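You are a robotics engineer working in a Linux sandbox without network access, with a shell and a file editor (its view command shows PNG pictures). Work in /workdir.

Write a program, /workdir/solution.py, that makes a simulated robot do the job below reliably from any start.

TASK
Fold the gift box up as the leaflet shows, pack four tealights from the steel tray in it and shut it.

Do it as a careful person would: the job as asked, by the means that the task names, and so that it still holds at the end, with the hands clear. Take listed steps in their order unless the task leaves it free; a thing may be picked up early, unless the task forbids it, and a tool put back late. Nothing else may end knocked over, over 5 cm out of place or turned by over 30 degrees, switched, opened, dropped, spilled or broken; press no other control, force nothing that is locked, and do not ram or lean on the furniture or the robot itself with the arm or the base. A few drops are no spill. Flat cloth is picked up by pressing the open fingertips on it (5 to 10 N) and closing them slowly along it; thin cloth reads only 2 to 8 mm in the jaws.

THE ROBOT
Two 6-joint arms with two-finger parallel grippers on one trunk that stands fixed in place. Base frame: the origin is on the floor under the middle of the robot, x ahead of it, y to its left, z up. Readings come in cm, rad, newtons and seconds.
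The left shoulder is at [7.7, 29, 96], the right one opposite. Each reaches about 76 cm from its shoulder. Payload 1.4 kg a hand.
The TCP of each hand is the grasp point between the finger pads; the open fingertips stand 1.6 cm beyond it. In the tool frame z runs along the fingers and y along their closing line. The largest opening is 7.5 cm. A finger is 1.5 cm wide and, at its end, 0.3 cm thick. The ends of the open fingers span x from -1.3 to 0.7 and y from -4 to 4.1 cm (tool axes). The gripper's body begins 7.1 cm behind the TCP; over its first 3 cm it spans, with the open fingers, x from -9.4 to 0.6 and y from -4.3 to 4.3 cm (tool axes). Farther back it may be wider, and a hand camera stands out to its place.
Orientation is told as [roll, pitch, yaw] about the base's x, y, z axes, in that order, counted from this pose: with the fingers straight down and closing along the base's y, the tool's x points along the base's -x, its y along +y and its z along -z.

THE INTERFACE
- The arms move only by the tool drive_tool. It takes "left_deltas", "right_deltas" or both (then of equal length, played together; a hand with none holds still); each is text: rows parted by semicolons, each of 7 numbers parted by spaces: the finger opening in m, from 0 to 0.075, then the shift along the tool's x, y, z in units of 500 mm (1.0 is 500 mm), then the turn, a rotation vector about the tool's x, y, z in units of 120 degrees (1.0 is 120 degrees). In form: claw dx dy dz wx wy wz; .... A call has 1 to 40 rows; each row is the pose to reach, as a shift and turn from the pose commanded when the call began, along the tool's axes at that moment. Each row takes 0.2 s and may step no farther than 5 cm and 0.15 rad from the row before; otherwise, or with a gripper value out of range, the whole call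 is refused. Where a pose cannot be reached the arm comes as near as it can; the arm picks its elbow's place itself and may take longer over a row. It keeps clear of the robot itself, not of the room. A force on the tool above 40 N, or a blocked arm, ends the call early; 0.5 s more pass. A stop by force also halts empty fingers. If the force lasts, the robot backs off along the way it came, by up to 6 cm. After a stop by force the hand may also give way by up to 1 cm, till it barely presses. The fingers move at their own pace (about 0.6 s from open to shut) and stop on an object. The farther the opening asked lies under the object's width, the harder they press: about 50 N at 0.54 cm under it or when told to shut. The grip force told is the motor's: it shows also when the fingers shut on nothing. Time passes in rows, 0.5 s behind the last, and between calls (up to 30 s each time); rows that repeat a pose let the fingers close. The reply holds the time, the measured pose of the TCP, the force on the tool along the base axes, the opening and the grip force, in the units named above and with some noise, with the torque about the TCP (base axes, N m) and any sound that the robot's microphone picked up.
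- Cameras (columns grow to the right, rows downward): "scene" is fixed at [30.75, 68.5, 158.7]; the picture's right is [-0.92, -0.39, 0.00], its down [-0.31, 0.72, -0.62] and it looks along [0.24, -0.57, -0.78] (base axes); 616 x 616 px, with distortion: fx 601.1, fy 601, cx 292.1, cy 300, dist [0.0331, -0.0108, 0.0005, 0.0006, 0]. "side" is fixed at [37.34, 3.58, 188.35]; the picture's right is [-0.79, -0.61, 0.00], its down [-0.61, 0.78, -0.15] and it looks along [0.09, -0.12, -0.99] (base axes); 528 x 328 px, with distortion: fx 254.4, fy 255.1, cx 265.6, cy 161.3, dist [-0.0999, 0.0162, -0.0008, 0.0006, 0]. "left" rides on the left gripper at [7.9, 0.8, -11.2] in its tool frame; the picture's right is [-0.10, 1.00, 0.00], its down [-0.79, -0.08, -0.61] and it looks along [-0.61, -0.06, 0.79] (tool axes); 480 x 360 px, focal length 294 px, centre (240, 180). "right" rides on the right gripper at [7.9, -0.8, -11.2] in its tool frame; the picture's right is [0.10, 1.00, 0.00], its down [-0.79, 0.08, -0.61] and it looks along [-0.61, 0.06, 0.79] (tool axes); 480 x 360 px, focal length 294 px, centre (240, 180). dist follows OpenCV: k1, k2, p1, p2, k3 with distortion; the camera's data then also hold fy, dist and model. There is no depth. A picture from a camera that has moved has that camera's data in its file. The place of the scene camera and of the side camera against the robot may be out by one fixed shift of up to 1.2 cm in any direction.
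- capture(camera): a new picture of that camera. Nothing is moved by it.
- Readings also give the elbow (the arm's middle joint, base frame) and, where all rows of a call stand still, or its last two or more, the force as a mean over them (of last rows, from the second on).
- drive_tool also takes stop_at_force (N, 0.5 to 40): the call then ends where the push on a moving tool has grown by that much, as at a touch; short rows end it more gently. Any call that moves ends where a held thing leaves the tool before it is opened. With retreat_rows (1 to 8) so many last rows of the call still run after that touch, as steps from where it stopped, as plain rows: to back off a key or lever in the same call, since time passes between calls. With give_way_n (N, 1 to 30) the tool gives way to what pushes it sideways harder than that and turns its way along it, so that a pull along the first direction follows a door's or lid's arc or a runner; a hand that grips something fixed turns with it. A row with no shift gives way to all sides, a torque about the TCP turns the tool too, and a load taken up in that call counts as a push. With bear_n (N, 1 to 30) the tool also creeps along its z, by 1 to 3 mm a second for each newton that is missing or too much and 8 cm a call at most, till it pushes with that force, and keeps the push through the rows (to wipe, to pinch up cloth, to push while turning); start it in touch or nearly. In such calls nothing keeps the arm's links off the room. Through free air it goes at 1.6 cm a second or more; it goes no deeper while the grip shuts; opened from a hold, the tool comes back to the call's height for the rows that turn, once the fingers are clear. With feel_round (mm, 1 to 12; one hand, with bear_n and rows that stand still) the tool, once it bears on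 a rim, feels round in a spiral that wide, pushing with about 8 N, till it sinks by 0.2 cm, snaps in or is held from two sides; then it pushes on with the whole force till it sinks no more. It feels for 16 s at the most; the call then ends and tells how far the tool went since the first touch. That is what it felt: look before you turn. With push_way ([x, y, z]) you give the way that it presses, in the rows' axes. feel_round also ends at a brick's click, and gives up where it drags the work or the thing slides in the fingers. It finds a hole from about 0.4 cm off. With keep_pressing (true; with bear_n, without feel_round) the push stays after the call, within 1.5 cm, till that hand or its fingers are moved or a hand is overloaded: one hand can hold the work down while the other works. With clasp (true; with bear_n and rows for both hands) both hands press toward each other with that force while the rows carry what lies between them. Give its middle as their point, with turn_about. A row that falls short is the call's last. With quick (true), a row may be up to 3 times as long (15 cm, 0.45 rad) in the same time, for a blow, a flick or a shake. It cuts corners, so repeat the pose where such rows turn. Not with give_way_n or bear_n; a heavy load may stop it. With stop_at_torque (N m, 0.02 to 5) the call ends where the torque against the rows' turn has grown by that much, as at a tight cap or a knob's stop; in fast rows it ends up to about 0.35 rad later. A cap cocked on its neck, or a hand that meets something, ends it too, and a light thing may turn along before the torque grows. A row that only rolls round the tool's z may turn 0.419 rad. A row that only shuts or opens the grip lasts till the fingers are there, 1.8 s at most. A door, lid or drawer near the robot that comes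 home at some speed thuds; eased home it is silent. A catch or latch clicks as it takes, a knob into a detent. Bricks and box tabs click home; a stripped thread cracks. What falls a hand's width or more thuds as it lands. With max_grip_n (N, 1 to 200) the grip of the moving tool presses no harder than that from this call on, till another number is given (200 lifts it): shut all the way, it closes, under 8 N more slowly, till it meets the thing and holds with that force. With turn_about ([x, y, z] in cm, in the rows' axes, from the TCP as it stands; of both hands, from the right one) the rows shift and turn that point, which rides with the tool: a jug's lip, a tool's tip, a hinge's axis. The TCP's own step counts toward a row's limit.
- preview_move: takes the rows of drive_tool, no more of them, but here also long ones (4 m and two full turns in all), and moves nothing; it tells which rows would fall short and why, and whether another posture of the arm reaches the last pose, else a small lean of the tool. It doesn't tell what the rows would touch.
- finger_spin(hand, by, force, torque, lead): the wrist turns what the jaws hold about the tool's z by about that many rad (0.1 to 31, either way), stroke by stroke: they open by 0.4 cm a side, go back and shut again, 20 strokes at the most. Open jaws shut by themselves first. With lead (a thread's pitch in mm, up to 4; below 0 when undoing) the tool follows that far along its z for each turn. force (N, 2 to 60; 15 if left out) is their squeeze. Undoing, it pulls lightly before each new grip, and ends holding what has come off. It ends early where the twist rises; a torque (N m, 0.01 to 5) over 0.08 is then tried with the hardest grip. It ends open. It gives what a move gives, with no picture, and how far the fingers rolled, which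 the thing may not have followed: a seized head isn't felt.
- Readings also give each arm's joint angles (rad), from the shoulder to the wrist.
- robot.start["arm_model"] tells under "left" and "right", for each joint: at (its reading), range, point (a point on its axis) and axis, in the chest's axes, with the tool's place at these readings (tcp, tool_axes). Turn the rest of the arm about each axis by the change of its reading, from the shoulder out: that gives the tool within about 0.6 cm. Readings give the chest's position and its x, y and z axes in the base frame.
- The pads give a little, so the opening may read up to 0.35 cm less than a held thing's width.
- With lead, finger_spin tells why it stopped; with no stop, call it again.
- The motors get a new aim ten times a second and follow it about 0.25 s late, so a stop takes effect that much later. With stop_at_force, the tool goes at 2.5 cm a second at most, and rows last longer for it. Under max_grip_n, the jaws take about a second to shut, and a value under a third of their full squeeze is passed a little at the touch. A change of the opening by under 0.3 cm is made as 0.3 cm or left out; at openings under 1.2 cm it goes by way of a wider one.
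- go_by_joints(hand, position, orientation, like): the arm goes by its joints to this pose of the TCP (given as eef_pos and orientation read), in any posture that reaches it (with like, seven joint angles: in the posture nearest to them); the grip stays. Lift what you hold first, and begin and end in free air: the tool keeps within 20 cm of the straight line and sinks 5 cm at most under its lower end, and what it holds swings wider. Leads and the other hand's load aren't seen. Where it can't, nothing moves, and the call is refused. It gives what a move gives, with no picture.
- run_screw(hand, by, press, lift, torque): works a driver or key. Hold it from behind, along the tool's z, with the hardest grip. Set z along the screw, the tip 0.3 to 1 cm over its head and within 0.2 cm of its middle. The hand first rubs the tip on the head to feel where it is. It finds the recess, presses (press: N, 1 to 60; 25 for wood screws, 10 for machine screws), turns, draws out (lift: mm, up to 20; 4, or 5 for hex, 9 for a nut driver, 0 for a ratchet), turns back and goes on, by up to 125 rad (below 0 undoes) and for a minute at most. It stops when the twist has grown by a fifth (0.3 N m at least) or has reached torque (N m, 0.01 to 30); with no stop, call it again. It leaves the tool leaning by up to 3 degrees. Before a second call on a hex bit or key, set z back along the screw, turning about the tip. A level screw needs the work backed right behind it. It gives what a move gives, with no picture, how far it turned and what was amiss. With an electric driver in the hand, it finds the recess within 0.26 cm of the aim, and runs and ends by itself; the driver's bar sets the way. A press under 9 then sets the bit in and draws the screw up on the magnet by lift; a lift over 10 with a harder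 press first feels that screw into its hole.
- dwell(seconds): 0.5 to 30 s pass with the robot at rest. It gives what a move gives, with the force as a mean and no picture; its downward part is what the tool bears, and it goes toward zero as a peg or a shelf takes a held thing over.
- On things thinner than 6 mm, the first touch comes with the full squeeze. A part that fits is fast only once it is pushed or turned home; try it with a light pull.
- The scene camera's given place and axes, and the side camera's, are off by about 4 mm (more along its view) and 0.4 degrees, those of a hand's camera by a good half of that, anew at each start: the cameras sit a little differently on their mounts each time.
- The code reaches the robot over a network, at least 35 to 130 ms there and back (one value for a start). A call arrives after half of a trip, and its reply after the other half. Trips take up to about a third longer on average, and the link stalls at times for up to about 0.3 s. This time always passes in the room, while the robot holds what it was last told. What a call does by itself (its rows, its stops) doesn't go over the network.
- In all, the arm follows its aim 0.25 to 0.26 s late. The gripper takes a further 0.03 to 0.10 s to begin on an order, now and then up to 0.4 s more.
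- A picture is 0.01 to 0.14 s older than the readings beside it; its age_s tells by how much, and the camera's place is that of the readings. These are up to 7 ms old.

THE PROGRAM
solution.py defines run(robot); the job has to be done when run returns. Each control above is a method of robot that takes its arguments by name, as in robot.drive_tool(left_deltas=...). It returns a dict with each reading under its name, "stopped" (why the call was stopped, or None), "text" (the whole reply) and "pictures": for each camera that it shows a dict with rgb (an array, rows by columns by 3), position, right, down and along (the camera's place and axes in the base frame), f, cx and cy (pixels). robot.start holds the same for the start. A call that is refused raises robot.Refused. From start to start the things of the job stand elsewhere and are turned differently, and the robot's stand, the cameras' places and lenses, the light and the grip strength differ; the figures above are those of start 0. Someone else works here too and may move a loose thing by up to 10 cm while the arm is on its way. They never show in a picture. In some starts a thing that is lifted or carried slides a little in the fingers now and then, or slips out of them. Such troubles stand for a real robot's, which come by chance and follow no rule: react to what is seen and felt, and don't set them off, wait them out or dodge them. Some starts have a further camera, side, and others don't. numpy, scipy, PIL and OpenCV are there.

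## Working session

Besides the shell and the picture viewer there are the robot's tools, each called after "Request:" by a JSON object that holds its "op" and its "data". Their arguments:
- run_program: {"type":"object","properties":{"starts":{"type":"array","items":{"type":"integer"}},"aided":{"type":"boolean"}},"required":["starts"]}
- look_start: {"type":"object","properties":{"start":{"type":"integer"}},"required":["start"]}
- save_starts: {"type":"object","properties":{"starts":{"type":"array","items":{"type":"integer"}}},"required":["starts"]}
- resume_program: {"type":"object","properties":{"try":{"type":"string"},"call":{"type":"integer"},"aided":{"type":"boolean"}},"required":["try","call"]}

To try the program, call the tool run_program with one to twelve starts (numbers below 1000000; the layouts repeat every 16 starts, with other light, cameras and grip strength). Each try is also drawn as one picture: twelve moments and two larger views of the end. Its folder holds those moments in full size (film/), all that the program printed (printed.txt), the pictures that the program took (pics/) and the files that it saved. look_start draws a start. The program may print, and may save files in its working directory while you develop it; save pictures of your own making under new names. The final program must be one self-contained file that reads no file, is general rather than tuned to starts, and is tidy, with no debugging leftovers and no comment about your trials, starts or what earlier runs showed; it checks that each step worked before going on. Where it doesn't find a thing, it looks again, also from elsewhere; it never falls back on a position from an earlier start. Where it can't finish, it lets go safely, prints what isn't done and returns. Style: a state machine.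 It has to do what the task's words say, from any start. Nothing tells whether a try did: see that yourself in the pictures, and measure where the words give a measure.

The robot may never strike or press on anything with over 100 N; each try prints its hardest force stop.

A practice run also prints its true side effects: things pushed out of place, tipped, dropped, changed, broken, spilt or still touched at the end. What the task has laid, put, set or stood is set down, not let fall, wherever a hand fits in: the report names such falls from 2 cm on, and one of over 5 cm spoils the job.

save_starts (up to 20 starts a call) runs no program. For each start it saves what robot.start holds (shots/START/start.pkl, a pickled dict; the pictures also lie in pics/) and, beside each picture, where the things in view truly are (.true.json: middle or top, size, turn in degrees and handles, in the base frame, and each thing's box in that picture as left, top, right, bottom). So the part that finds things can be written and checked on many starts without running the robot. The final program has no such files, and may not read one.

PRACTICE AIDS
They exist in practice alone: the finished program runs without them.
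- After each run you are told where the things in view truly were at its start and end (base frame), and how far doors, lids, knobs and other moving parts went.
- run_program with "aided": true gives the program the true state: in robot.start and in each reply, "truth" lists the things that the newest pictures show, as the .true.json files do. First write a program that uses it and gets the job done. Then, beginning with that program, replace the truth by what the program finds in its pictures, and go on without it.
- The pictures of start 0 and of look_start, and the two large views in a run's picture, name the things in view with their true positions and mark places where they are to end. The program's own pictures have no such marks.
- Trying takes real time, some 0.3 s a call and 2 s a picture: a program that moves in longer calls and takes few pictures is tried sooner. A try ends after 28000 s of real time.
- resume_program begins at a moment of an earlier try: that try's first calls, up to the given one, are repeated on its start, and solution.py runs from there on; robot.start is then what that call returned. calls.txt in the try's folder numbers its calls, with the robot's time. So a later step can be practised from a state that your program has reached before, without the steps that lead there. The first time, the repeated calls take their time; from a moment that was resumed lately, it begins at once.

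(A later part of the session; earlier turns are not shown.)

```bash
cd /workdir && cat src/e_arms.py
```

```text
# ---------------------------------------------------------------- moving the arms

STIFFNESS = np.array([80, 80, 80, 12, 10, 10.0])  # of the joints, N m per rad
DEAD_BAND = np.array([0.007, 0.024, 0.0165, 0.021, 0.021, 0.015])  # from their friction, rad
SAG = np.array([0, 0.0045, 0.002, 0, 0, 0])  # under the arm's weight, rad
WRIST = (-4.4, 0, -18.3)  # seen from the fingertips
NEAR_LIMIT, RIGHT_LIMIT = 25, -38.5  # for the wrist: the chest is in the way, and maybe a shelf


class Stop:
    """A place on a hand's way: the tip's pose, the opening, and the force to push with
    at a point that lies `aside` along the fingers' closing line."""

    def __init__(self, tip, gap=None, force=(0, 0, 0), speed=2.5, aside=0.0):
        self.tip, self.gap, self.speed = tip, gap, speed
        self.force = np.r_[force, np.cross(aside * tip[:3, 1], force)]


class Arm:
    """Turns ways of the true fingertips into commands that allow for the joints' offsets,
    friction and softness."""

    def __init__(self, hand, chain, belief, reply):
        self.hand, self.chain, self.belief = hand, chain, belief
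        self.read(reply)
        self.restart()

    def restart(self):
        self.command = self.chain.tip(self.joints)
        self.aim, self.lead = self.joints.copy(), np.zeros(6)
        self.gap, self.force, self.extra = self.opening, np.zeros(6), np.zeros(6)

    def read(self, reply):
        self.joints = np.array(reply[self.hand + "_joint angles"])[JOINTS]
        self.opening = reply[self.hand + "_finger_gap"]
        self.squeeze = reply[self.hand + "_grip_force"]

    @property
    def tip(self):
        return self.belief.true_tip(self.hand, self.joints)

    @property
    def aimed_tip(self):
        return self.belief.true_tip(self.hand, self.aim)

    def solve(self, tip, near=None):
        """The joint readings at which the true fingertips stand at a pose."""
        offsets, tip = self.belief.offsets(self.hand), shift(*-self.belief.arm_shift(self.hand)) @ tip
        low, high = self.chain.limits.T + offsets + [[0.06], [-0.06]]
        low[2], high[3] = 0.7 + offsets[2], 1.42 + offsets[3]
        start = self.chain.guess(tip) if near is None else near + offsets
        return self.chain.solve(tip, start, low, high) - offsets

    def posture(self, tip):
        """The joint readings for a pose, and how far short of it they fall."""
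        q = self.solve(tip)
        distance, angle = apart(tip, self.belief.true_tip(self.hand, q))
        return q, distance + 10 * angle

    def bearing(self, point):
        return azimuth(point - self.chain.points[0])

    def radius(self, point):
        return np.linalg.norm((point - self.chain.points[0])[:2])

    def awkwardness(self, *tips):
        total = 0
        for tip in tips:
            q, shortfall = self.posture(tip)
            total += (shortfall + 0.3 * abs(q[5]) + 0.004 * (self.radius(tip[:3, 3]) - 36) ** 2
                      + np.maximum(0, (NEAR_LIMIT, RIGHT_LIMIT) - apply(tip, WRIST)[:2]).sum())
        return total

    def reaching(self, point, lean, offset=shift()):
        """A pose at a point, with the camera toward the shoulder as far as the wrist has room."""
        for turn in range(0, 111, 10):
            tip = pose(attitude(self.bearing(point) - min(turn, 80), lean + max(0, turn - 80) / 5), point) @ offset
            if apply(tip, WRIST)[1] > RIGHT_LIMIT:
                break
        return tip

    def viewpoint(self, point, distance):
        """A pose from which the hand's camera sees a point well clear of the fingers."""
        return self.reaching(point, np.clip(3 * (self.radius(point) - 42), 0, 35),
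                             shift(distance * sin(23) - 7.9, 0, 12.8 - distance * cos(23)))

    def steps(self, stops):
        """Joint aims, openings and forces, one for each row."""
        tip, q, gap, force, steps = self.aimed_tip, self.aim, self.gap, self.force, []
        for stop in stops:
            end_gap = gap if stop.gap is None else stop.gap
            distance, angle = apart(tip, stop.tip)
            count = int(np.ceil(max(distance / stop.speed, angle / min(0.13, 0.1 * stop.speed),
                                    abs(end_gap - gap) / 2.5,
                                    np.linalg.norm(stop.force[:3] - force[:3]) / 4, 0.1) - 0.05))
            for i in range(1, count + 1):
                share = i / count
                q = self.solve(between(tip, stop.tip, share), q)
                steps.append((q, gap + share * (end_gap - gap), force + share * (stop.force - force)))
            tip, gap, force = stop.tip, end_gap, stop.force
        return steps

    def command_for(self, q, lead, force):
        torque = self.chain.jacobian(q).T @ (force + self.extra) / 100
        low, high = self.chain.limits.T + [[0.005], [-0.005]]
        return self.chain.tip(np.clip(q + lead - SAG + torque / STIFFNESS, low, high))

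    def commands(self, steps):
        """Lead each joint by its dead band in the way that it has to go."""
        rows, lack = [], (self.aim - self.joints) * (not self.force.any())
        for q, gap, force in steps:
            rate = np.clip((q - self.aim + lack) / 0.003, -1, 1)
            self.lead = rate * DEAD_BAND + (1 - np.abs(rate)) * self.lead * 0.7
            lack = 0.6 * lack
            self.aim, self.gap, self.force = q, gap, force
            rows.append((self.command_for(q, self.lead, force), gap))
        return rows

    def text_for(self, rows):
        """The rows (tip pose, opening) as drive_tool takes them."""
        origin, lines = TIP @ inverse(self.command), []
        for self.command, gap in rows:
            delta = origin @ self.command @ inverse(TIP)
            numbers = np.r_[np.clip(gap, 0, 7.5) / 100, delta[:3, 3] / 50,
                            rotation_vector(delta[:3, :3]) / np.radians(120)]
            lines.append(" ".join(f"{n:.6f}" for n in numbers))
        return "; ".join(lines)

    def insist(self, limit):
        """Push harder from now on, by what would take up the tip's lag."""
        jacobian = self.chain.jacobian(self.joints)[:3]
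        softness = jacobian / STIFFNESS @ jacobian.T / 100
        extra = self.extra[:3] + 0.5 * np.linalg.solve(softness, (self.aimed_tip - self.tip)[:3, 3])
        self.extra[:3] = extra * limit / max(limit, np.linalg.norm(extra))

    def correction(self):
        """A row that takes up what the joints still lack of their aims."""
        lack = self.aim - self.joints
        onward = np.sign(lack) * np.maximum(np.sign(lack) * self.lead + np.abs(lack), DEAD_BAND)
        self.lead = np.where(np.abs(lack) > 0.003, np.clip(onward, -2 * DEAD_BAND, 2 * DEAD_BAND),
                             0.5 * self.lead)
        return [(self.command_for(self.aim, self.lead, self.force), self.gap)]


class Stopped(Failed):
    """A move that the robot cut short."""


class Body:
    """The robot: both arms and the cameras."""

    def __init__(self, robot):
        self.robot = robot
        start = robot.start
        chest = pose(np.array(start["chest axes"]).T, start["chest position"])
        chains = {hand: Chain(start["arm_model"][hand], chest) for hand in HANDS}
        self.belief = Belief(chains)
        self.arms = {hand: Arm(hand, chains[hand], self.belief, start) for hand in HANDS}
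        self.fixed_cameras = [name for name in start["pictures"] if name not in HANDS]
        self.clicks = 0

    def call(self, control, **arguments):
        reply = getattr(self.robot, control)(**arguments)
        self.clicks += sum(sounds.count("click") for sounds in re.findall(r"heard: (.*)", reply["text"]))
        if "left_joint angles" in reply:
            for arm in self.arms.values():
                arm.read(reply)
        return reply

    def view(self, name):
        picture = self.call("capture", camera=name)["pictures"][name]
        return View(name, picture, {hand: arm.joints for hand, arm in self.arms.items()},
                    {hand: arm.opening for hand, arm in self.arms.items()})

    def wait(self, seconds):
        self.call("dwell", seconds=seconds)

    def play(self, rows, through=True, **options):
        """Send rows (tip pose, opening) for one hand or both, split where they step too far."""
        length = max(len(r) for r in rows.values())
        rows = {hand: r + r[-1:] * (length - len(r)) for hand, r in rows.items()}
        last = {hand: self.arms[hand].command for hand in rows}
        fine = {hand: [] for hand in rows}
        to_tcp = inverse(TIP)
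        for i in range(length):
            spans = [apart(last[hand] @ to_tcp, rows[hand][i][0] @ to_tcp) for hand in rows]
            parts = int(max(max(d / 4.7, a / 0.147) for d, a in spans)) + 1
            for hand in rows:
                tip, gap = rows[hand][i]
                fine[hand] += [(between(last[hand], tip, (k + 1) / parts), gap) for k in range(parts)]
                last[hand] = tip
        done, count = 0, len(next(iter(fine.values())))
        while done < count:
            reply = self.call("drive_tool", **options, **{
                hand + "_deltas": self.arms[hand].text_for(fine[hand][done:done + 40])
                for hand in fine})
            stop = reply["stopped"] or ""
            shortfalls = [float(cm) + 10 * float(rad) for cm, rad in
                          re.findall(r"short by ([\d.]+) cm and ([\d.]+) rad", reply["text"])]
            if through and "held thing left" in stop:
                done += int(re.search(r"row (\d+)", stop)[1])
            elif stop or max(shortfalls, default=0) > 3:
                for hand in fine:
                    self.arms[hand].restart()
                raise Stopped(stop or "out of reach")
            else:
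                done += 40
            if stop or shortfalls:  # the robot now counts from where the hands stand
                for hand in fine:
                    self.arms[hand].command = self.arms[hand].chain.tip(self.arms[hand].joints)
                if stop or done < count:
                    return self.play({hand: fine[hand][min(done, count - 1):] for hand in fine}, through, **options)

    def move(self, hand, *stops, **options):
        self.move_both({hand: stops}, **options)

    def move_both(self, ways, **options):
        self.play({hand: self.arms[hand].commands(self.arms[hand].steps(stops))
                   for hand, stops in ways.items()}, **options)

    def trace(self, hand, *ways, limit=4):
        """Go along one list of stops after the other, pushing harder where the hand lags."""
        arm = self.arms[hand]
        for stops in ways:
            self.move(hand, *stops)
            arm.insist(limit)
        arm.extra = np.zeros(6)

    def grip(self, hand, gap, force=200):
        """Move the fingers alone, and wait until they are there."""
        arm = self.arms[hand]
        arm.gap = gap
        self.play({hand: [(arm.command, gap)]}, max_grip_n=force)

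    def settle(self, hand, tolerance=0.25, tries=2):
        """Bring a hand that is in free air to where it was sent."""
        arm = self.arms[hand]
        for _ in range(tries):
            if apart(arm.tip, arm.aimed_tip)[0] < tolerance:
                break
            self.play({hand: arm.correction()})

    def swing(self, hand, tip):
        """Go by the joints; this also makes the robot's own aim known again."""
        arm = self.arms[hand]
        q = arm.solve(tip)
        command = arm.chain.tip(q)
        tcp = command @ inverse(TIP)
        angles = Rotation.from_matrix(tcp[:3, :3] @ FINGERS_DOWN).as_euler("xyz")
        reply = self.call("go_by_joints", hand=hand, position=tcp[:3, 3].tolist(),
                          orientation=angles.tolist(), like=np.insert(q, 2, 0).tolist())
        if reply["stopped"]:
            arm.restart()
            raise Stopped(reply["stopped"])
        arm.command, arm.aim = command, q
        arm.lead, arm.force, arm.extra = np.zeros((3, 6))


OUTER, MIDDLE, INNER = -1, 0, 1  # of the two fingers, across a crease


class Section:
    """A hand that works in the upright plane across a crease, its fingers closing in that plane:
    x runs inward from the crease, z up from the table."""

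    def __init__(self, arm, hinge, along=0.0, samples=((0, 0), (0, -35)), aside=0.0):
        """`samples` are pairs of x and lean that the hand will have to reach. It stands `aside`
        toward its camera, to keep the fingers' sloping sides off a wall."""
        self.arm, self.hinge, self.along, self.aside = arm, hinge, along, aside
        costs = {}
        for self.yaw in (90, -90):
            costs[self.yaw] = arm.awkwardness(*[self.stop((x, 1), lean).tip for x, lean in samples])
        self.yaw = min(costs, key=costs.get)
        self.awkwardness = costs[self.yaw]

    @property
    def frame(self):
        panel = PANELS[self.hinge]
        inward = np.cross(panel.axis, [0, 0, 1])
        origin = panel.pivot * [1, 1, 0] + np.abs(panel.axis) * self.along
        return self.arm.belief.box @ pose(rz(azimuth(inward)), origin)

    @property
    def sense(self):
        return -np.sign(self.yaw)

    @property
    def lean(self):
        return np.degrees(np.arcsin(self.sense * self.arm.tip[2, 1]))

    def stop(self, point, lean=0.0, finger=MIDDLE, gap=0.0, force=(0, 0), speed=2.5,
             opening=None, share=1.0):
        """One finger at a point, the hand leaning outward. `opening` is asked for instead of
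        `gap` to squeeze; with a `share` under 1 the other finger bears part of the force."""
        x, z = np.asarray(point) - finger * gap / 2 * np.array([cos(lean), sin(lean)])
        frame = self.frame
        tip = frame @ pose(ry(-lean) @ attitude(self.yaw), (x, self.aside * self.sense, z))
        return Stop(tip, gap if opening is None else opening, frame[:3, :3] @ [force[0], 0, force[1]],
                    speed, finger * self.sense * share * gap / 2)

    def where(self, finger):
        """Where a finger has got to."""
        tip = inverse(self.frame) @ self.arm.tip
        return apply(tip, (0, finger * self.sense * self.arm.opening / 2, 0))[[0, 2]]
```

```bash
cd /workdir && cat src/g_packing.py; cat dev.py; cat sm.py; cat tr.sh
```

```text
    # -- the lid

    def back_angles(self):
        angles = self.belief.angles
        return angles["back"], angles["lid"]

    def expect_back(self, *pairs):
        self.belief.guesses = [{"back": back, "lid": lid} for back, lid in pairs]
        self.belief.expect_shift(0.6, 2)

    def lid_section(self, hand):
        return Section(self.arms[hand], "back", samples=[(-8, 0), (-8, 30), (3, 30)])

    def stop_front(self, hand):
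        """Stand shut fingers before the front wall, so that the box cannot slide that way."""
        cut = Section(self.arms[hand], "front", samples=[(0, 18), (0, 35)])
        self.approach(hand, cut.stop((-3, 12), 10).tip, 0)
        self.look(hand)
        self.move(hand, cut.stop((-2.5, 8), 35), cut.stop((-2, 3), 35), cut.stop((-0.6, 3), 35, speed=1))
        self.holding.add(hand)
        return cut

    def lift_by_wing(self, hand):
        """Lift the lid by a wing, so that its end stays off the table."""
        belief = self.belief

        def grasp(hinge, fin, share, lift):
            """On a wing, with the lid lifted so far; the hand turns by a `share` of that."""
            side = side_of(hinge)
            wing = panel_poses(belief.box, {**belief.angles, "back": 0.8 * lift, "lid": 0.2 * lift})[hinge]
            point = apply(wing, (side * (PANELS["wing+"].pivot[0] + 1.9), 24, CARD / 2))
            turn = rx(share * lift) @ ry(side * (90 - belief.angles[hinge])) @ attitude(fin)
            return pose(belief.box[:3, :3] @ turn, point)

        way = min(product(("wing+", "wing-"), (90, -90), (0.67, 0.45)), key=lambda way: -2 * way[2]
                  + self.arms[hand].awkwardness(*[grasp(*way, lift) for lift in (0, 30, 65)]))

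        def stop(lift, gap=0):
            return Stop(grasp(*way, lift), gap, speed=2)

        self.approach(hand, backed_off(stop(0), 9).tip, 4)
        self.look(hand)
        self.expect_back((12, 0), (0, 0), (25, 3))
        self.move(hand, backed_off(stop(0, 4), 7), backed_off(stop(0, 4), 4), stop(0, 4))
        self.settle(hand)
        self.grip(hand, 0, 12)
        self.move(hand, *[stop(lift) for lift in (10, 20, 30, 40)])
        self.move(hand, stop(52), stop(65))
        self.wait(2)
        self.move(hand, *[stop(lift) for lift in (52, 40, 28)])
        self.grip(hand, 4, 12)
        self.move(hand, backed_off(stop(28, 4), 6))
        self.approach(hand, self.lid_section(hand).stop((-19, 19), 10).tip, 7.5)
        self.look(hand)

    def sweep_lid(self, hand):
        """Slide a finger under the lid's end and sweep the back wall upright."""
        cut = self.lid_section(hand)
        self.approach(hand, cut.stop((-19, 19), 10).tip, 7.5)
        self.look(hand)
        back, lid = self.back_angles()
        x, z = on_lid(back, lid, LID)
        low = max(0.5, z - 2.5)
        self.expect_back((45, 10), (back, lid), (30, 5), (55, 20), (60, 40))
        self.move(hand, *[cut.stop(point, lean, OUTER, 7.5, speed=speed) for point, lean, speed in (
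            ((x - 4, z + 7), 44, 3), ((x - 2.5, low), 50, 1.5), ((x + 2, low), 50, 1.5))])
        way = ((back + 10, 8, 50, 14.3), (max(back + 15, 35), 11, 50, 14), (55, 12, 50, 13.8),
               (75, 14, 48, 13.5), (88, 24, 45, 13.2), (90, 36, 42, 13))
        self.move(hand, *[cut.stop(on_lid(b, l, along), lean, OUTER, 7.5, 0.5 * heading(b + l + 90), 2)
                          for b, l, lean, along in way])
        self.wait(1.5)
        self.move(hand, cut.stop(on_lid(80, 22, 13), 45, OUTER, 7.5, speed=2),
                  cut.stop(on_lid(55, 15, 13.5), 48, OUTER, 7.5, speed=2),
                  cut.stop(on_lid(55, 15, 13.5) + [-11, 2], 50, OUTER, 7.5))
        self.look(hand)

    def close_lid(self, hand, front):
        """One hand, astride the back corner, brings the lid down. The other, which waits in the
        section `front`, folds the flap in and stays at the rim as a shoehorn for it."""
        belief, helper, cut = self.belief, front.arm.hand, self.lid_section(hand)

        def astride(back, lid, push=0.0, speed=1.5, off=0.0):
            lean = np.interp(back + lid, (65, 90, 120, 157, 180), (50, 42, 38, 34, 14))
            inward = heading(back + lid + 90)
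            off += CARD / 2 + 0.35 * max(0, inward @ [cos(lean), sin(lean)])
            point = on_lid(back, lid, np.interp(back + lid, (157, 180), (6.3, 6.9)), off)
            return cut.stop(point, lean, INNER, 7.5, push * inward, speed)

        def at_flap(lid, flap, offset, push=0.0, speed=1.2):
            x, z = on_panels([90, lid, flap], [WALL, LID, FLAP], 0)
            return front.stop(np.array([2 * HALF_LENGTH - x, z]) - offset, 18, force=(push, 0), speed=speed)

        def at_rim(x, z, push=0.0):
            return front.stop((x, z), 22, force=(push, 0), speed=0.8)

        back, lid = self.back_angles()
        upright = max(lid + 10, 25)
        self.parked.discard(hand)
        self.move(hand, cut.stop((-23, 15), 38, gap=7.5))
        self.expect_back((50, 50), (45, 15), (65, 55), (55, 30), (90, 90), (80, 75))
        self.move(hand, astride(back, lid, speed=2.5, off=3), astride(back, lid, off=0.5),
                  astride((back + 90) / 2, (lid + upright) / 2, 1), astride(90, upright, 1))
        self.move(hand, *[astride(90, fold, 2) for fold in np.linspace(upright, 67, 4)[1:]])
        self.settle(hand)
        self.move(helper, front.stop((-3, 3), 35), front.stop((-4, 8.5), 18))
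        self.settle(helper)
        belief.guesses = [{"lid": fold} for fold in (64, 54, 74)]
        belief.expect_angle("back", 90, 1)
        belief.loosen(3, "flap")
        self.look(helper)
        lid, flap = belief.angles["lid"], belief.angles["flap"]
        self.expect_back((90, 92), (50, 55), (80, 75), (65, 55), (90, 80), (45, 25))
        belief.expect_angle("flap", 70, 12)
        self.move(helper, at_flap(lid, flap, (1.3, 1.1)), at_flap(lid, flap, (0.3, 1.0), 1),
                  *[at_flap(lid, fold, (0.3, 1.0), 3) for fold in np.linspace(flap, 100, 4)[1:]])
        self.move_both({hand: [astride(90, 72, 4, 0.5)], helper: [at_flap(69, 103, (0.3, 1.0), 4, 0.8)]})
        self.move_both({hand: [astride(90, 79, 6, 0.5)], helper: [at_rim(1.3, 5.0, 4)]})
        self.move(hand, astride(90, 88, 13, 0.5))
        self.wait(1)
        self.move_both({hand: [astride(90, 90, 10, 0.5)], helper: [at_rim(0.4, 6.0), at_rim(-2.5, 6.2)]})
        self.wait(1.5)
        self.move(hand, astride(90, 90), astride(90, 90, off=2.5),
                  cut.stop((-3, 14), 25, gap=7.5), cut.stop((-16, 22), 15, gap=7.5))
        self.move(helper, front.stop((-5, 12), 18))
        self.holding.discard(helper)
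        self.look(helper)

    def push_box(self, hand, distance):
        """Push the shut box to the robot's left, with two fingers on its wall."""
        belief = self.belief

        def stop(travel, height, speed=2.5):
            yaw = azimuth(belief.box[:3, 1] * np.sign(belief.box[1, 1]))
            point = belief.box[:3, 3] + rz(yaw) @ [travel - HALF_LENGTH - 1.3, 0, height]
            return Stop(pose(attitude(yaw, 25), point), 7.5, speed=speed)

        self.approach(hand, stop(-3, 13).tip, 7.5)
        self.look(hand)
        goal = shift(*(stop(distance, 0).tip - stop(0, 0).tip)[:2, 3]) @ belief.box
        self.move(hand, stop(-2, 9), stop(-2, 2.8), stop(distance, 2.8, 1), stop(distance - 2, 2.8),
                  stop(distance - 3, 13))
        belief.expect_box(goal, 1.0, 4)
        self.look(hand)

    # -- the tray and the tealights

    def tealights(self, view, height=None):
        self.belief.see_fingertips(view)
        height = self.belief.table + WAX if height is None else height
        return view.find_tealights(self.belief.camera(view)[0], height)

    def see_tray(self, hand):
        """Whether the tray shows in the hand's camera, near where it is believed to be."""
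        view = self.view(hand)
        self.belief.see_fingertips(view)
        found = find_tray(view, self.belief.camera(view)[0], self.tray, self.belief.table)
        if found is not None:
            self.tray = found
        return found is not None

    def locate_tray(self, hand):
        """Look at the tray from above, if need be from several sides."""
        for aside in ((0, 0, 0), (0, 8, 0), (0, -8, 0), (-7, 0, 0)):
            self.approach(hand, self.arms[hand].viewpoint(self.tray[:3, 3] + aside, 40), 0)
            if self.see_tray(hand):
                return
        raise Failed("the tray is not to be seen")

    def slide_tray(self, hand, goal):
        """Take the tray by the middle of one side of its rim and slide it to a place."""
        arm, tray = self.arms[hand], self.tray
        grasps = [pose(rz(side)) @ pose(attitude(fin, lean), (TRAY_HALF - 0.3, 0, 0))
                  for side, fin, lean in product((0, 90, 180, 270), (90, -90), (0, 15, 30))]
        grasp = min(grasps, key=lambda grasp: arm.awkwardness(tray @ grasp, goal @ grasp) + 3 * grasp[2, 2])
        self.approach(hand, tray @ grasp @ shift(3, 0, -15), 0)
        if not self.see_tray(hand) or apart(self.tray, tray)[0] > 3:
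            raise Failed("the tray is not where it was")
        start = Stop(self.tray @ grasp, 4.5, speed=1)
        self.move(hand, backed_off(start, 8), backed_off(start, 3))
        self.settle(hand)
        self.move(hand, start, raised(start, -1.5, 1))
        level = shift(z=arm.tip[2, 3] + 0.2 - start.tip[2, 3])
        start, end = Stop(level @ start.tip, 4.5), Stop(level @ goal @ grasp, 0, speed=2)
        self.move(hand, start)
        self.grip(hand, 0)
        if not 0.07 < arm.opening < 0.9:
            raise Failed("the tray's rim is not between the fingers")
        if self.tray_home is None:
            self.tray_home = self.tray
        try:
            self.move(hand, end)
            self.settle(hand)
        finally:
            self.tray = inverse(level) @ arm.tip @ inverse(grasp)
        self.grip(hand, 3.5)
        self.move(hand, backed_off(Stop(end.tip), 10))

    def holds_tealight(self, hand):
        arm = self.arms[hand]
        return arm.gap == 0 and 1.5 < arm.opening < 5.6 and arm.squeeze > 3

    def over(self, hand, point, height, gap, speed=2.5):
        return Stop(self.arms[hand].reaching(np.r_[point[:2], self.belief.table + height], 28), gap, speed=speed)

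    def take_tealight(self, hand, light):
        for _ in range(3):
            self.move(hand, backed_off(self.over(hand, light, 1, 7), 11, 3.5))
            seen = self.tealights(self.view(hand))
            if not seen:
                raise Failed("the tealight is not where it was")
            nearest = min(seen, key=lambda point: np.linalg.norm(point - light))
            moved, light = np.linalg.norm(nearest - light) > 2.5, nearest
            if not moved:
                break
        self.move(hand, backed_off(self.over(hand, light, 1, 7), 2.8), self.over(hand, light, 0.8, 7, 1.2))
        self.settle(hand)
        self.taken_from = light
        self.grip(hand, 0, 12)
        if not self.holds_tealight(hand):
            raise Failed("the fingers have missed the tealight")

    def set_tealight(self, hand, place):
        """Carry the tealight just over the walls and stand it at a place on the box's floor."""
        arm, belief = self.arms[hand], self.belief
        self.carry_tealight(hand, apply(belief.box, place))
        view = self.look(hand)
        offsets = [point - arm.tip[:3, 3] for point in self.tealights(view, arm.tip[2, 3] + 1.3)]
        offset = min(offsets + [np.full(3, 9.0)], key=np.linalg.norm)
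        self.stand_tealight(hand, apply(belief.box, place) - offset * (np.linalg.norm(offset[:2]) < 2))

    def carry_tealight(self, hand, point):
        self.move(hand, self.over(hand, self.arms[hand].tip[:3, 3], 8, 0), self.over(hand, point, 8, 0, 3),
                  through=False)

    def stand_tealight(self, hand, point):
        self.move(hand, self.over(hand, point, 6.8, 0), self.over(hand, point, 3.4, 0), through=False)
        self.settle(hand)
        self.move(hand, self.over(hand, point, 0.55, 0, 1), through=False)
        if self.arms[hand].tip[2, 3] > self.belief.table + 2.6:
            raise Failed("something is under the tealight")
        self.grip(hand, 6.2)
        self.move(hand, self.over(hand, point, 11, 6.2))
"""Development wrapper (not part of the solution)."""
import glob, pickle, os, sys, time, traceback
SRC=''.join(open(f).read() for f in sorted(glob.glob('/workdir/src/*.py')))
START=int(os.getcwd().split('start')[-1]) if 'start' in os.getcwd() else -1
ALL=os.path.abspath('all.py') if START>=0 else '/workdir/v/all.py'
open(ALL,'w').write(SRC)
exec(compile(SRC,ALL,'exec'),globals())
np.set_printoptions(linewidth=220,suppress=True,precision=2)
TRUE={'front wall':'front','wall top':'rim','inner wall':'inner','back wall':'back','lid':'lid','lid flap':'flap','right side':'side+','left side':'side-','right front ear':'front ear+','left front ear':'front ear-','right back ear':'back ear+','left back ear':'back ear-','right lid wing':'wing+','left lid wing':'wing-'}
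def short(n): return n.replace('front ear','fe').replace('back ear','be').replace('side','s').replace('wing','w').replace('front','fr').replace('inner','in').replace('back','bk').replace('flap','fl')
def where(k=3):
    st=[f.name for f in traceback.extract_stack() if f.filename==ALL and f.name not in('run','call','play','move','move_both','trace','steps','view')]
    return '/'.join(st[-k:])
class Enough(BaseException): pass
class Spy:
    """Wraps the robot: counts calls, keeps the truth."""
    def __init__(s,robot,n=0):
        s.r=robot; s.start=robot.start; s.Refused=robot.Refused; s.n=n; s.truth={}; s.lights=[]; s.last=robot.start; s.job=None; s.before={}
        s.trace=open('trace.txt','w',buffering=1); s.note(robot.start); s.picture=None
    def note(s,r):
        if 't' in r: s.last=r
        for t in r.get('truth') or []: s.truth[t['name']]=dict(t,n=s.n)
        if r.get('truth'): s.lights=[t for t in r['truth'] if t['name']=='tealight']
        txt=[l for l in r.get('text','').split('\n') if l.strip() and not l.startswith(('t:','left_','right_','chest','truth')) and 'so far' not in l and 'picture' not in l and 'joints allow' not in l and l.strip()!='taken']
        if txt or r.get('stopped'): print('   [%d] %s !!'%(s.n,where(2)),[t[:170].replace('; the commanded pose is now the measured one','') for t in txt] or r.get('stopped'))
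    def __getattr__(s,k):
        def f(**a):
            s.n+=1; r=getattr(s.r,k)(**a); s.note(r)
            if k=='capture': s.picture=r['pictures'][a['camera']]
            elif s.job is not None:
                line='[%d] %.0f %s'%(s.n,s.last['t'],where(2))+('' if k=='drive_tool' else ' '+k[:5]); I=inverse(s.job.belief.box); g=lambda v:','.join('%.1f'%x for x in v)
                line=line.replace('press_down','pd').replace('fold_up/','')
                for h in HANDS:
                    if h+'_deltas' in a or a.get('hand')==h:
                        arm=s.job.arms[h]; arm.read(r); p=(I@arm.tip)[:3,3]; d=(I@arm.aimed_tip)[:3,3]
                        line+=' %s %s err %s g%.1f N%.0f F%.0f'%(h[0],g(p),g(p-d),arm.opening,arm.squeeze,np.linalg.norm(r[h+'_force']))
                now=s.now(); ch=' '.join('%s=%.0f'%(short(h),v) for h,v in now.items() if abs(v-s.before.get(h,0))>0.9); s.before.update({h:v for h,v in now.items() if abs(v-s.before.get(h,0))>0.9})
                b=s.box(); print(line,'|',ch,*(['|',b] if b!=s.before.get('box') else []),file=s.trace); s.before['box']=b
            return r
        return f
    def now(s): return {TRUE[n[9:]]:t['now'] for n,t in sorted(s.truth.items()) if 'now' in t and n[9:] in TRUE}
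    def fresh(s,h): return any(TRUE.get(n[9:])==h and t['n']==s.n for n,t in s.truth.items())
    def box(s):
        b=s.truth.get('gift box'); return '' if not b else '%.1f %.1f %.0f'%(*b['centre'][:2],b['yaw'])+(' tilt %s'%b['tilt'] if b['tilt'] else '')
def draw(belief,view,k=1):
    im=cv2.resize(view.rgb[:,:,::-1],None,fx=k,fy=k,interpolation=cv2.INTER_CUBIC).copy()
    e,idx,_,noise=belief.edge_rows(view)
    if len(idx):
        off,ok=view.find_edges(*e,4); ok&=np.abs(off)<0.6*noise+0.6
        for a,c,o in zip(e[0],e[2],ok): cv2.circle(im,tuple(((a+.5)*k*8).astype(int)-4),9,[(0,160,0),(255,0,0),(0,255,255),(255,255,0)][c] if o else (0,0,255),-1,cv2.LINE_AA,3)
    return im
def compare(b,now,box,said=None,fresh=lambda h:True):
    out=''
    if box: out='box %.1f %.1f %.0f z%.1f |'%(*(b.x[:2]-box['centre'][:2]),wrap(np.degrees(b.x[2])-box['yaw']),b.table-74)
    for h,a in b.angles.items():
        t=now.get(h); bad=t is not None and fresh(h) and abs(a-t)>(6 if h not in('rim','inner') else 15)
        if (bad or abs(a-(said or {}).get(h,0))>4):
            out+=' %s=%.0f~%.0f'%(short(h),a,b.doubt(h))+('' if t is None else '(%.0f%s)'%(t,'' if fresh(h) else '?'))+'*'*int(bad)
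            if said is not None: said[h]=a
    return out
_see,_fit,_view=Belief.see,Belief.fit,Body.view
SAID={}; SPY=None; FITS=[]
def fit(self,view):
    r=_fit(self,view); FITS.append((r[0].sum(),r[1].sum())); return r
def see(self,*views):
    if SPY is None: return _see(self,*views)
    os.makedirs('looks',exist_ok=True); FITS.clear(); spy=SPY; view=views[-1]; n=view.n
    pickle.dump(dict(name=view.name,picture=view.picture,joints=view.joints,gaps=view.gaps,more=[(v.name,v.picture,v.joints,v.gaps) for v in views[:-1]],belief={k:v for k,v in self.__dict__.items()},now=view.now,fresh=view.fresh,box=spy.truth.get('gift box'),where=where(4),lights=spy.lights),open('looks/%03d.pkl'%n,'wb'))
    t=time.process_time(); ok=_see(self,*views); best=max(FITS,key=lambda f:f[0]-.6*f[1])
    cv2.imwrite('looks/%03d.jpg'%n,np.hstack([draw(self,v) for v in views if v.rgb.shape==view.rgb.shape]))
    print('[%d] %s %s %d/%d x%d%s'%(n,where(2).replace('/look',''),view.name[0:2],*best,len(FITS),'' if ok else ' LOST'),compare(self,view.now,spy.truth.get('gift box'),SAID,lambda h:any(h in v.fresh for v in views)))
    return ok
def view(self,name):
    v=_view(self,name); v.n=SPY.n; v.picture=SPY.picture; v.now=SPY.now(); v.fresh=[h for h in HINGES if SPY.fresh(h)]; return v
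Belief.see,Belief.fit,Body.view=see,fit,view
_tray=find_tray
def find_tray(view,camera,near,table):
    m=_tray(view,camera,near,table); t=SPY.truth.get('steel tray') if SPY else None
    if SPY:
        os.makedirs('looks',exist_ok=True); pickle.dump(dict(name=view.name,picture=view.picture,camera=camera,near=near,table=table,tray=t),open('looks/tray%03d.pkl'%view.n,'wb'))
        print('[%d] tray'%SPY.n,None if m is None else '%.1f %.1f %.0f'%(*m[:2,3],azimuth(m[:,0])),'true',t and (t['centre'][:2],t['yaw']))
    return m
_lights=Hands.tealights
def tealights(self,view,height=None):
    L=_lights(self,view,height); T=[np.array(t['centre']) for t in SPY.lights]
    os.makedirs('looks',exist_ok=True); pickle.dump(dict(name=view.name,picture=view.picture,camera=self.belief.camera(view)[0],height=height,table=self.belief.table,lights=SPY.lights),open('looks/lights%03d.pkl'%view.n,'wb'))
    print('[%d] %s lights %d/%d'%(SPY.n,where(1),len(L),len(T)),*['%.1f,%.1f'%tuple(min((p-t for t in T),key=lambda d:np.linalg.norm(d[:2]))[:2]) for p in L if T]); return L
Hands.tealights=tealights
def pad(b):
    n=len(b.x)
    if n<72:
        b.x=np.r_[b.x,np.zeros(72-n)]; c=np.eye(72)*1e-4; c[:n,:n]=b.cov; b.cov=c
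def checkpoint(job,name):
    r=job.robot; job.robot=None; os.makedirs('cp',exist_ok=True)
    pickle.dump((job,name,r.n,r.truth),open('cp/%03d_%s.pkl'%(r.n,name),'wb')); job.robot=r
def restore(path,robot):
    global SPY
    job,name,n,truth=pickle.load(open(path,'rb')); SPY=job.robot=Spy(robot,n); SPY.truth={**truth,**SPY.truth}; SPY.job=job
    for k,v in Job(SPY).__dict__.items(): job.__dict__.setdefault(k,v)
    pad(job.belief)
    return job,name
def drive(job,state,until=None,troubles=3,limit=2500,repeats=4):
    """The solution's own loop, with a log."""
    spy=job.robot; trouble=None; visits=Counter(); t0=time.time()
    try:
        while state is not None and state.__name__!=until:
            name=state.__name__; visits[name]+=1
            if visits[name]>repeats+5*(name=='pack')+5*('front_wall' in name) or spy.last['t']>limit: print('ENOUGH in',name); break
            try:
                if trouble is not None: job.recover(trouble)
                checkpoint(job,name); print('== %s (call %d, t %.0f, real %.0f)'%(name,spy.n,spy.last['t'],time.time()-t0))
                state,trouble=state(),None
            except (Failed,spy.Refused) as e:
                trouble=e; troubles-=1; print('TROUBLE',type(e).__name__,e,'in','/'.join(f.name for f in traceback.extract_tb(e.__traceback__)[1:4]))
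                if troubles<0: break
        if state is not None and trouble is None: checkpoint(job,state.__name__)
    except Exception: traceback.print_exc(file=sys.stdout)
    print('END',state and state.__name__,'call',spy.n,'t %.0f real %.0f'%(spy.last['t'],time.time()-t0),' '.join('%s=%.0f'%(short(h),v) for h,v in spy.now().items()),'|',spy.box())
def begin(robot):
    global SPY
    SPY=Spy(robot); job=SPY.job=Job(SPY); return job
if START>=0: sys.stdout=open('log.txt','w',buffering=1)
def at_look(run,n,robot):
    """Resume at call n-1 of a run, where call n was a look."""
    cps=[p for p in sorted(glob.glob('/workdir/runs/%s/cp/*.pkl'%run),key=lambda p:int(os.path.basename(p).split('_')[0])) if int(os.path.basename(p).split('_')[0])<n]
    job,name=restore(cps[-1],robot); SPY.n=n-1
    look=pickle.load(open('/workdir/runs/%s/looks/%03d.pkl'%(run,n),'rb')); job.belief.__dict__.update(look['belief']); pad(job.belief)
    for h,arm in job.arms.items():
        arm.read(robot.start); arm.restart(); arm.chain=job.belief.chains[h] if hasattr(job.belief,'chains') else arm.chain
    job.parked.discard(look['name'])
    return job,name
"""Short summary of runs: sm.py RUN [starts]"""
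import sys,glob,re
for d in sorted(glob.glob('/workdir/runs/%s_start*'%sys.argv[1]),key=lambda d:int(d.split('start')[1])):
    if sys.argv[2:] and d.split('start')[1] not in sys.argv[2:]: continue
    line='## '+d.split('/')[-1]; said={}; state=None
    for l in open(d+'/log.txt'):
        l=l.strip()
        if l.startswith('=='):
            m=re.match(r'== (\w+) \(call (\d+)',l)
            if m[1]!=state and m[1] not in('find_things','move_tray_aside','make_room','check'): line+=' |%s@%s'%(m[1].replace('raise_','').replace('fold_','').replace('_wall','').replace('_side',''),m[2])
            state=m[1]
        elif l.startswith('TROUBLE'): line+=' !!'+re.sub(r'stopped in row (\d+) \(\w+ hand\): (.{0,30}).* in ',r'r\1 \2 in ',l[8:]).replace('the ','')[:100]
        elif l.startswith('END'): line+='\n  '+(' '.join(w for w in l.split() if '=' not in w or l.split()[1]!='None' or abs(float(w.split('=')[1])-90)>7.5))
        elif l.startswith('[') and '|' in l and 'survey' not in l:
            a=[]; n=l.split(']')[0][1:]; deed=l.split()[1]
            for w in l.split('|')[1].split():
                m=re.match(r'(\S+)=(-?\d+)~\d+(?:\((-?\d+)(\??)\))?(\*?)',w); h,e=m[1],int(m[2]); t=None if m[3] is None or m[4] else int(m[3])
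                old=said.get(h,(0,0))
                if h[:2] in('fe','be') and e<5 and (t is None or t<5) and abs(e-(t if t is not None else e))<15: continue
                if abs(e-old[0])<6 and (t is None or abs(t-old[1])<6): continue
                said[h]=(e,e if t is None else t); a.append('%s=%d'%(h,e)+('?' if t is None else '(%d)'%t if abs(t-e)>4 else ''))
            if a or 'LOST' in l: line+=' %s:%s%s'%(n,','.join(a),'LOST' if 'LOST' in l else '')
            elif deed in('kink_rim','fold_up') and ' x1 ' not in l: line+=' .'
        elif '!!' in l and 'held thing' not in l: line+=' %s!%s'%(l.split(']')[0][1:],'F' if 'force' in l else 'B' if 'blocked' in l else 'S' if 'short' in l else 'click' if 'click' in l else 'thud' if 'thud' in l else '?')
        elif l.startswith(('Traceback','ENOUGH')) or 'Error' in l: line+=' '+l[:80]
    print(line)
#!/bin/bash
# tr.sh run_dir from to [grep -v pattern]
awk -v a=$2 -v b=$3 '{n=substr($1,2)+0; if(n>=a&&n<=b) print}' /workdir/runs/$1/trace.txt | grep -vE "${4:-settle|go_by}" | sed 's/^\[\([0-9]*\)\] [0-9]* /\1 /; s/ | *$//' | cut -c1-150
```

```bash
cd /workdir && grep -h -B3 -A3 "leant" runs/097_start*/log.txt | cut -c1-260; grep -l leant runs/*/log.txt; ls runs/097_start5; ./tr.sh 097_start5 500 516 xxx;  ./tr.sh 097_start6 526 534 xxx
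```

```text
[502] lights_in_box lights 1/4 -0.0,-0.1
[505] spare_tealight lights 3/4 0.1,-0.2 0.1,-0.1 0.2,-0.1
[507] take_tealight lights 2/4 0.4,-0.0 0.4,-0.1
   [511] set_tealight/carry_tealight !! ['the right forearm leant on something, up to 9 N']
[512] set_tealight ri 55/69 x2 box -0.0 0.3 1 z0.2 | fr=96~2(90)*
[512] set_tealight lights 1/4 -0.1,-0.1
== pack (call 518, t 819, real 968)
--
[527] lights_in_box ri 177/157 x1 box 0.1 0.1 0 z0.2 | in=90~11(64)* fe+=96~10(88)*
[527] lights_in_box lights 0/4
[530] spare_tealight lights 4/4 -0.3,0.2 -0.3,0.2 -0.3,0.1 -0.2,0.2
   [531] pack/take_tealight !! ['the right forearm leant on something, up to 9 N']
[532] take_tealight lights 3/4 1.9,-0.3 1.8,0.0 2.8,-0.0
[538] set_tealight ri 45/57 x2 box 0.0 0.3 1 z0.2 | fr=102~2(50)* rim=86~10(54)* in=90~11(64)* fe+=96~10(88)* fe-=101~11(90)*
[538] set_tealight lights 1/4 0.2,0.5
--
[546] lights_in_box ri 163/151 x1 box 0.0 0.1 0 z0.2 | in=90~11(65)* fe+=96~11(88)*
[546] lights_in_box lights 1/4 -0.0,-0.1
[549] spare_tealight lights 3/4 -0.4,0.2 -0.6,0.2 -0.4,0.3
   [550] pack/take_tealight !! ['the right forearm leant on something, up to 6 N']
[551] take_tealight lights 3/4 0.1,-0.2 0.0,0.1 0.1,-0.1
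[556] set_tealight ri 65/68 x1 box -0.1 0.3 1 z0.2 | fr=99~2(44)* rim=87~10(55)* in=90~11(65)* fe+=96~11(88)* fe-=101~11(90)*
[556] set_tealight lights 1/4 -0.1,-0.0
runs/064_start14/log.txt
runs/064_start5/log.txt
runs/064_start8/log.txt
runs/066_start11/log.txt
runs/066_start15/log.txt
runs/066_start5/log.txt
runs/084_start5/log.txt
runs/097_start5/log.txt
runs/097_start6/log.txt
all.py
calls.txt
cp
film
film.png
log.txt
looks
pics
printed.txt
solution.py
trace.txt
500 approach/swing go_by r 6.9,8.9,16.1 err 10.6,12.7,5.1 g6.2 N0 F3
501 lights_in_box/approach r 7.6,9.3,16.4 err -0.2,-0.1,0.2 g7.0 N0 F5
503 approach/swing go_by r -2.4,41.4,20.7 err -10.2,32.1,4.5 g7.0 N0 F5
504 spare_tealight/approach r -2.1,41.6,20.5 err 0.1,0.1,-0.1 g7.0 N0 F5
506 pack/take_tealight r 0.7,46.3,9.8 err 0.4,-0.2,-0.3 g7.0 N0 F2
508 pack/take_tealight r 2.2,52.2,0.8 err 0.3,-0.1,-0.0 g7.0 N0 F3
509 take_tealight/settle r 1.7,52.3,0.8 err -0.1,0.0,-0.0 g7.0 N0 F1
510 take_tealight/grip r 1.6,52.3,0.7 err -0.3,0.0,-0.1 g4.7 N9 F2
511 set_tealight/carry_tealight r 3.0,-3.0,8.2 err -0.1,-0.3,0.2 g4.7 N9 F6
513 set_tealight/stand_tealight r 3.2,-2.6,3.2 err 0.1,0.4,-0.2 g4.7 N9 F2
514 stand_tealight/settle r 2.9,-2.8,3.3 err -0.1,0.2,-0.1 g4.7 N9 F1
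515 stand_tealight/settle r 3.0,-2.9,3.3 err -0.1,0.0,-0.1 g4.7 N9 F1
516 set_tealight/stand_tealight r 3.0,-3.1,1.0 err -0.1,-0.1,0.5 g4.7 N9 F3
526 lights_in_box/approach r 8.2,9.8,15.8 err -0.0,-0.2,0.2 g7.0 N0 F5
528 approach/swing go_by r -1.3,45.9,21.0 err -9.9,35.8,5.3 g7.0 N0 F5
529 spare_tealight/approach r -0.5,45.7,20.9 err 0.3,0.1,0.0 g7.0 N0 F6
531 pack/take_tealight r 4.4,42.3,10.5 err 1.5,-0.2,-0.2 g7.0 N0 F3
533 pack/take_tealight r -4.0,43.2,0.6 err 0.3,-0.1,-0.2 g7.0 N0 F4
534 take_tealight/settle r -4.6,43.3,0.9 err -0.4,-0.0,0.1 g7.0 N0 F3
```

```bash
cd /workdir && cat src/a_geometry.py | sed -n 1,174p
```

```text
"""Fold a mailer box from its flat blank, pack four tealights in it and shut it.

A model of the card is fitted to the pictures before and after each deed. The state machine
at the end of the file goes on only when that fit shows that the deed has worked.
"""
import re
from collections import Counter
from contextlib import suppress
from itertools import cycle, product

import cv2
import numpy as np
from scipy import ndimage
from scipy.spatial.transform import Rotation

# ---------------------------------------------------------------- geometry
# Lengths are in cm, forces in N; angles are in degrees unless they are joint angles.

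HANDS = ("left", "right")
FINGERS_DOWN = np.diag([-1.0, 1.0, -1.0])


class Failed(Exception):
    """A step that cannot be finished."""


class Lost(Failed):
    """A picture in which the box is not recognised."""


def rotation(vector):
    return cv2.Rodrigues(np.asarray(vector, float))[0]


def rotation_vector(matrix):
    return Rotation.from_matrix(matrix).as_rotvec()


def rx(degrees):
    return rotation([np.radians(degrees), 0, 0])


def ry(degrees):
    return rotation([0, np.radians(degrees), 0])


def rz(degrees):
    return rotation([0, 0, np.radians(degrees)])


def sin(degrees):
    return np.sin(np.radians(degrees))


def cos(degrees):
    return np.cos(np.radians(degrees))


def wrap(degrees):
    return (degrees + 180) % 360 - 180


def azimuth(vector):
    return np.degrees(np.arctan2(vector[1], vector[0]))


def pose(turn=None, place=(0, 0, 0)):
    m = np.eye(4)
    if turn is not None:
        m[:3, :3] = turn
    m[:3, 3] = place
    return m


def shift(x=0.0, y=0.0, z=0.0):
    return pose(place=(x, y, z))


def inverse(m):
    return pose(m[:3, :3].T, -m[:3, :3].T @ m[:3, 3])


def apply(m, points):
    return np.asarray(points, float) @ m[:3, :3].T + m[:3, 3]


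def turn_about(vector, point):
    r = rotation(vector)
    return pose(r, point - r @ point)


def between(a, b, share):
    turn = rotation(share * rotation_vector(a[:3, :3].T @ b[:3, :3]))
    return pose(a[:3, :3] @ turn, a[:3, 3] + share * (b[:3, 3] - a[:3, 3]))


def apart(a, b):
    """Distance and angle (rad) between two poses."""
    return (np.linalg.norm(b[:3, 3] - a[:3, 3]),
            np.linalg.norm(rotation_vector(a[:3, :3].T @ b[:3, :3])))


def twists_at(axes, point):
    """Unit shifts along three axes (columns) and unit turns about them, through a point."""
    return np.block([[axes.T, np.zeros((3, 3))], [np.cross(point, axes.T), axes.T]])


def attitude(yaw, lean=0.0, toward=0.0):
    """Tool axes. The fingers' sloping sides face `yaw` and the camera sits opposite;
    the fingers point `lean` off the vertical, toward `yaw` + `toward`."""
    return rz(yaw + toward) @ ry(-lean) @ rz(-toward) @ FINGERS_DOWN


# ---------------------------------------------------------------- arm kinematics

JOINTS = [0, 1, 3, 4, 5, 6]
TIP = shift(z=1.6)  # the fingertips, seen from the TCP


class Chain:
    """Kinematics of one arm, up to the point between its fingertips."""

    def __init__(self, model, chest):
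        self.zero = np.array(model["at"])[JOINTS]
        self.limits = np.array(model["range"])[JOINTS]
        self.points = apply(chest, np.array(model["point"])[JOINTS])
        axes = np.array(model["axis"])[JOINTS] @ chest[:3, :3].T
        self.axes = axes / np.linalg.norm(axes, axis=1)[:, None]
        tool = Rotation.from_matrix(np.array(model["tool_axes"]).T).as_matrix()
        self.home = chest @ pose(tool, model["tcp"]) @ TIP

    def forward(self, q):
        """The tip's pose, and a point on each joint's axis with that axis."""
        m, points, axes = np.eye(4), np.empty((6, 3)), np.empty((6, 3))
        for i in range(6):
            points[i] = m[:3, :3] @ self.points[i] + m[:3, 3]
            axes[i] = m[:3, :3] @ self.axes[i]
            m = m @ turn_about(self.axes[i] * (q[i] - self.zero[i]), self.points[i])
        return m @ self.home, points, axes

    def tip(self, q):
        return self.forward(q)[0]

    def jacobian(self, q):
        m, points, axes = self.forward(q)
        return np.vstack([np.cross(axes, m[:3, 3] - points).T, axes.T])

    def guess(self, goal):
        offset = goal[:3, 3] - self.points[0]
        bearing = np.arctan2(offset[1], offset[0])
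        fin = np.arctan2(-goal[1, 0], -goal[0, 0])
        roll = np.radians(wrap(np.degrees(fin - bearing)))
        return np.array([bearing, 0.7, 1.5, 0.9, 1.57, np.clip(roll, -2, 2)]) * [
            np.sign(self.axes[0][2]), 1, 1, 1, 1, -np.sign(self.axes[0][2])]

    def solve(self, goal, q, low, high):
        """Joint angles for a tip pose; at a joint's limit the place counts before the attitude."""
        weight = np.array([1, 1, 1, 4, 4, 4.0])
        q = np.clip(q, low, high)
        for _ in range(40):
            m, points, axes = self.forward(q)
            turn = cv2.Rodrigues(goal[:3, :3] @ m[:3, :3].T)[0].ravel()
            error = np.r_[goal[:3, 3] - m[:3, 3], turn] * weight
            jac = np.vstack([np.cross(axes, m[:3, 3] - points).T, axes.T]) * weight[:, None]
            for _ in range(2):
                step = np.linalg.solve(jac.T @ jac + 0.05 * np.eye(6), jac.T @ error)
                held = ((q <= low) & (step < 0)) | ((q >= high) & (step > 0))
                if not held.any():
                    break
                jac[:, held] = 0
            if np.abs(step).max() < 2e-4:
                break
            q = np.clip(q + step * min(1, 0.3 / np.abs(step).max()), low, high)
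        return q
```

```bash
cd /workdir && grep -h "leant" runs/*/log.txt | cut -c1-200; sed -n '529,533p' runs/097_start6/calls.txt | cut -c1-600; sed -n '511p' runs/097_start5/calls.txt | cut -c1-400; ls runs/097_start6/pics | tail -30 | tr '\n' ' '; ls runs/097_start6/film; ls runs/097_start6/cp | tr '\n' ' '
```

```text
   [18] approach/swing !! ['the right forearm leant on something, up to 24 N', 'stopped (right hand): the arm was blocked']
   [19] locate_tray/approach !! ['the right forearm leant on something, up to 5 N']
   [17] move_tray_aside/slide_tray !! ['the right forearm leant on something, up to 8 N']
   [18] move_tray_aside/slide_tray !! ['the right forearm leant on something, up to 47 N', 'stopped in row 7 (right hand): the arm was blocked (forearm on something outside)']
   [19] recover/let_go !! ['the right forearm leant on something, up to 31 N']
   [20] let_go/rise !! ['the right forearm leant on something, up to 44 N', 'stopped in row 4 (right hand): the arm was blocked (forearm on something outside)']
   [22] let_go/rise !! ['the right forearm leant on something, up to 28 N']
   [23] approach/swing !! ['the right forearm leant on something, up to 51 N', 'stopped (right hand): the arm was blocked']
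   [24] locate_tray/approach !! ['the right forearm leant on something, up to 9 N']
   [26] approach/swing !! ['the right forearm leant on something, up to 4 N']
   [19] move_tray_aside/slide_tray !! ['the right forearm leant on something, up to 11 N', 'stopped in row 7 (right hand): the arm was blocked']
   [21] let_go/rise !! ['the right forearm leant on something, up to 9 N']
   [14]  !! ['the right forearm leant on something, up to 10 N']
   [15]  !! ['the right forearm leant on something, up to 9 N']
   [24]  !! ['the right forearm leant on something, up to 8 N']
   [25]  !! ['the right forearm leant on something, up to 7 N']
   [32]  !! ['the right forearm leant on something, up to 8 N']
   [33]  !! ['the right forearm leant on something, up to 7 N']
   [41]  !! ['the right forearm leant on something, up to 4 N']
   [42]  !! ['the right forearm leant on something, up to 5 N']
   [13]  !! ['the right forearm leant on something, up to 8 N']
   [14]  !! ['the right forearm leant on something, up to 9 N']
   [23]  !! ['the right forearm leant on something, up to 7 N']
   [24]  !! ['the right forearm leant on something, up to 7 N']
   [31]  !! ['the right forearm leant on something, up to 8 N']
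   [32]  !! ['the right forearm leant on something, up to 7 N']
   [40]  !! ['the right forearm leant on something, up to 5 N']
   [41]  !! ['the right forearm leant on something, up to 6 N']
   [14]  !! ['the right forearm leant on something, up to 7 N']
   [15]  !! ['the right forearm leant on something, up to 6 N']
   [24]  !! ['the right forearm leant on something, up to 8 N']
   [25]  !! ['the right forearm leant on something, up to 8 N']
   [32]  !! ['the right forearm leant on something, up to 7 N']
   [33]  !! ['the right forearm leant on something, up to 7 N']
   [41]  !! ['the right forearm leant on something, up to 5 N']
   [42]  !! ['the right forearm leant on something, up to 5 N']
   [230] approach/swing !! ['the right forearm leant on something, up to 15 N', 'stopped (right hand): the arm was blocked (hand on something outside)']
   [231] recover/let_go !! ['the right forearm leant on something, up to 8 N']
   [233] let_go/rise !! ['right hand out of reach, approached as far as the arm can: row 2 (row 2: the arm would meet the other arm; short by 3.5 cm and 0.035 rad)', 'the right forearm leant on someth
   [511] set_tealight/carry_tealight !! ['the right forearm leant on something, up to 9 N']
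   [531] pack/take_tealight !! ['the right forearm leant on something, up to 9 N']
   [550] pack/take_tealight !! ['the right forearm leant on something, up to 6 N']
529 798.6 s drive_tool
530 798.6 s capture
531 800.3 s drive_tool
532 800.4 s capture
533 802.4 s drive_tool
511 811.4 s drive_tool
656_left.json 656_left.png 660_right.json 660_right.png 675_right.json 675_right.png 678_right.json 678_right.png 692_right.json 692_right.png 695_right.json 695_right.png 701_right.json 701_right.png 708_left.json 708_left.png 718_left.json 718_left.png 722_right.json 722_right.png 724_right.json 724_right.png 728_right.json 728_right.png 731_right.json 731_right.png 745_right.json 745_right.png 748_right.json 748_right.png 00_0s.png
01_33s.png
02_71s.png
03_110s.png
04_171s.png
05_245s.png
06_358s.png
07_492s.png
08_661s.png
09_772s.png
10_905s.png
11_1031s.png
000_find_things.pkl 007_move_tray_aside.pkl 015_move_tray_aside.pkl 030_move_tray_aside.pkl 045_move_tray_aside.pkl 048_raise_first_side.pkl 076_raise_far_side.pkl 104_raise_near_side.pkl 175_fold_front_ears.pkl 240_raise_front_wall.pkl 253_raise_front_wall.pkl 266_raise_front_wall.pkl 292_raise_front_wall.pkl 292_roll_front_wall.pkl 319_roll_front_wall.pkl 331_roll_front_wall.pkl 343_fold_back_ears.pkl 343_roll_front_wall.pkl 400_raise_wings.pkl 424_raise_wings.pkl 495_raise_flap.pkl 523_pack.pkl 543_pack.pkl 562_pack.pkl 580_pack.pkl 598_pack.pkl 601_raise_lid.pkl 623_raise_lid.pkl 640_raise_lid.pkl 648_raise_lid.pkl 648_shut_lid.pkl 665_make_room.pkl 665_shut_lid.pkl 671_make_room.pkl 671_return_tray.pkl 688_return_tray.pkl 691_check.pkl 694_finish.pkl 
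```

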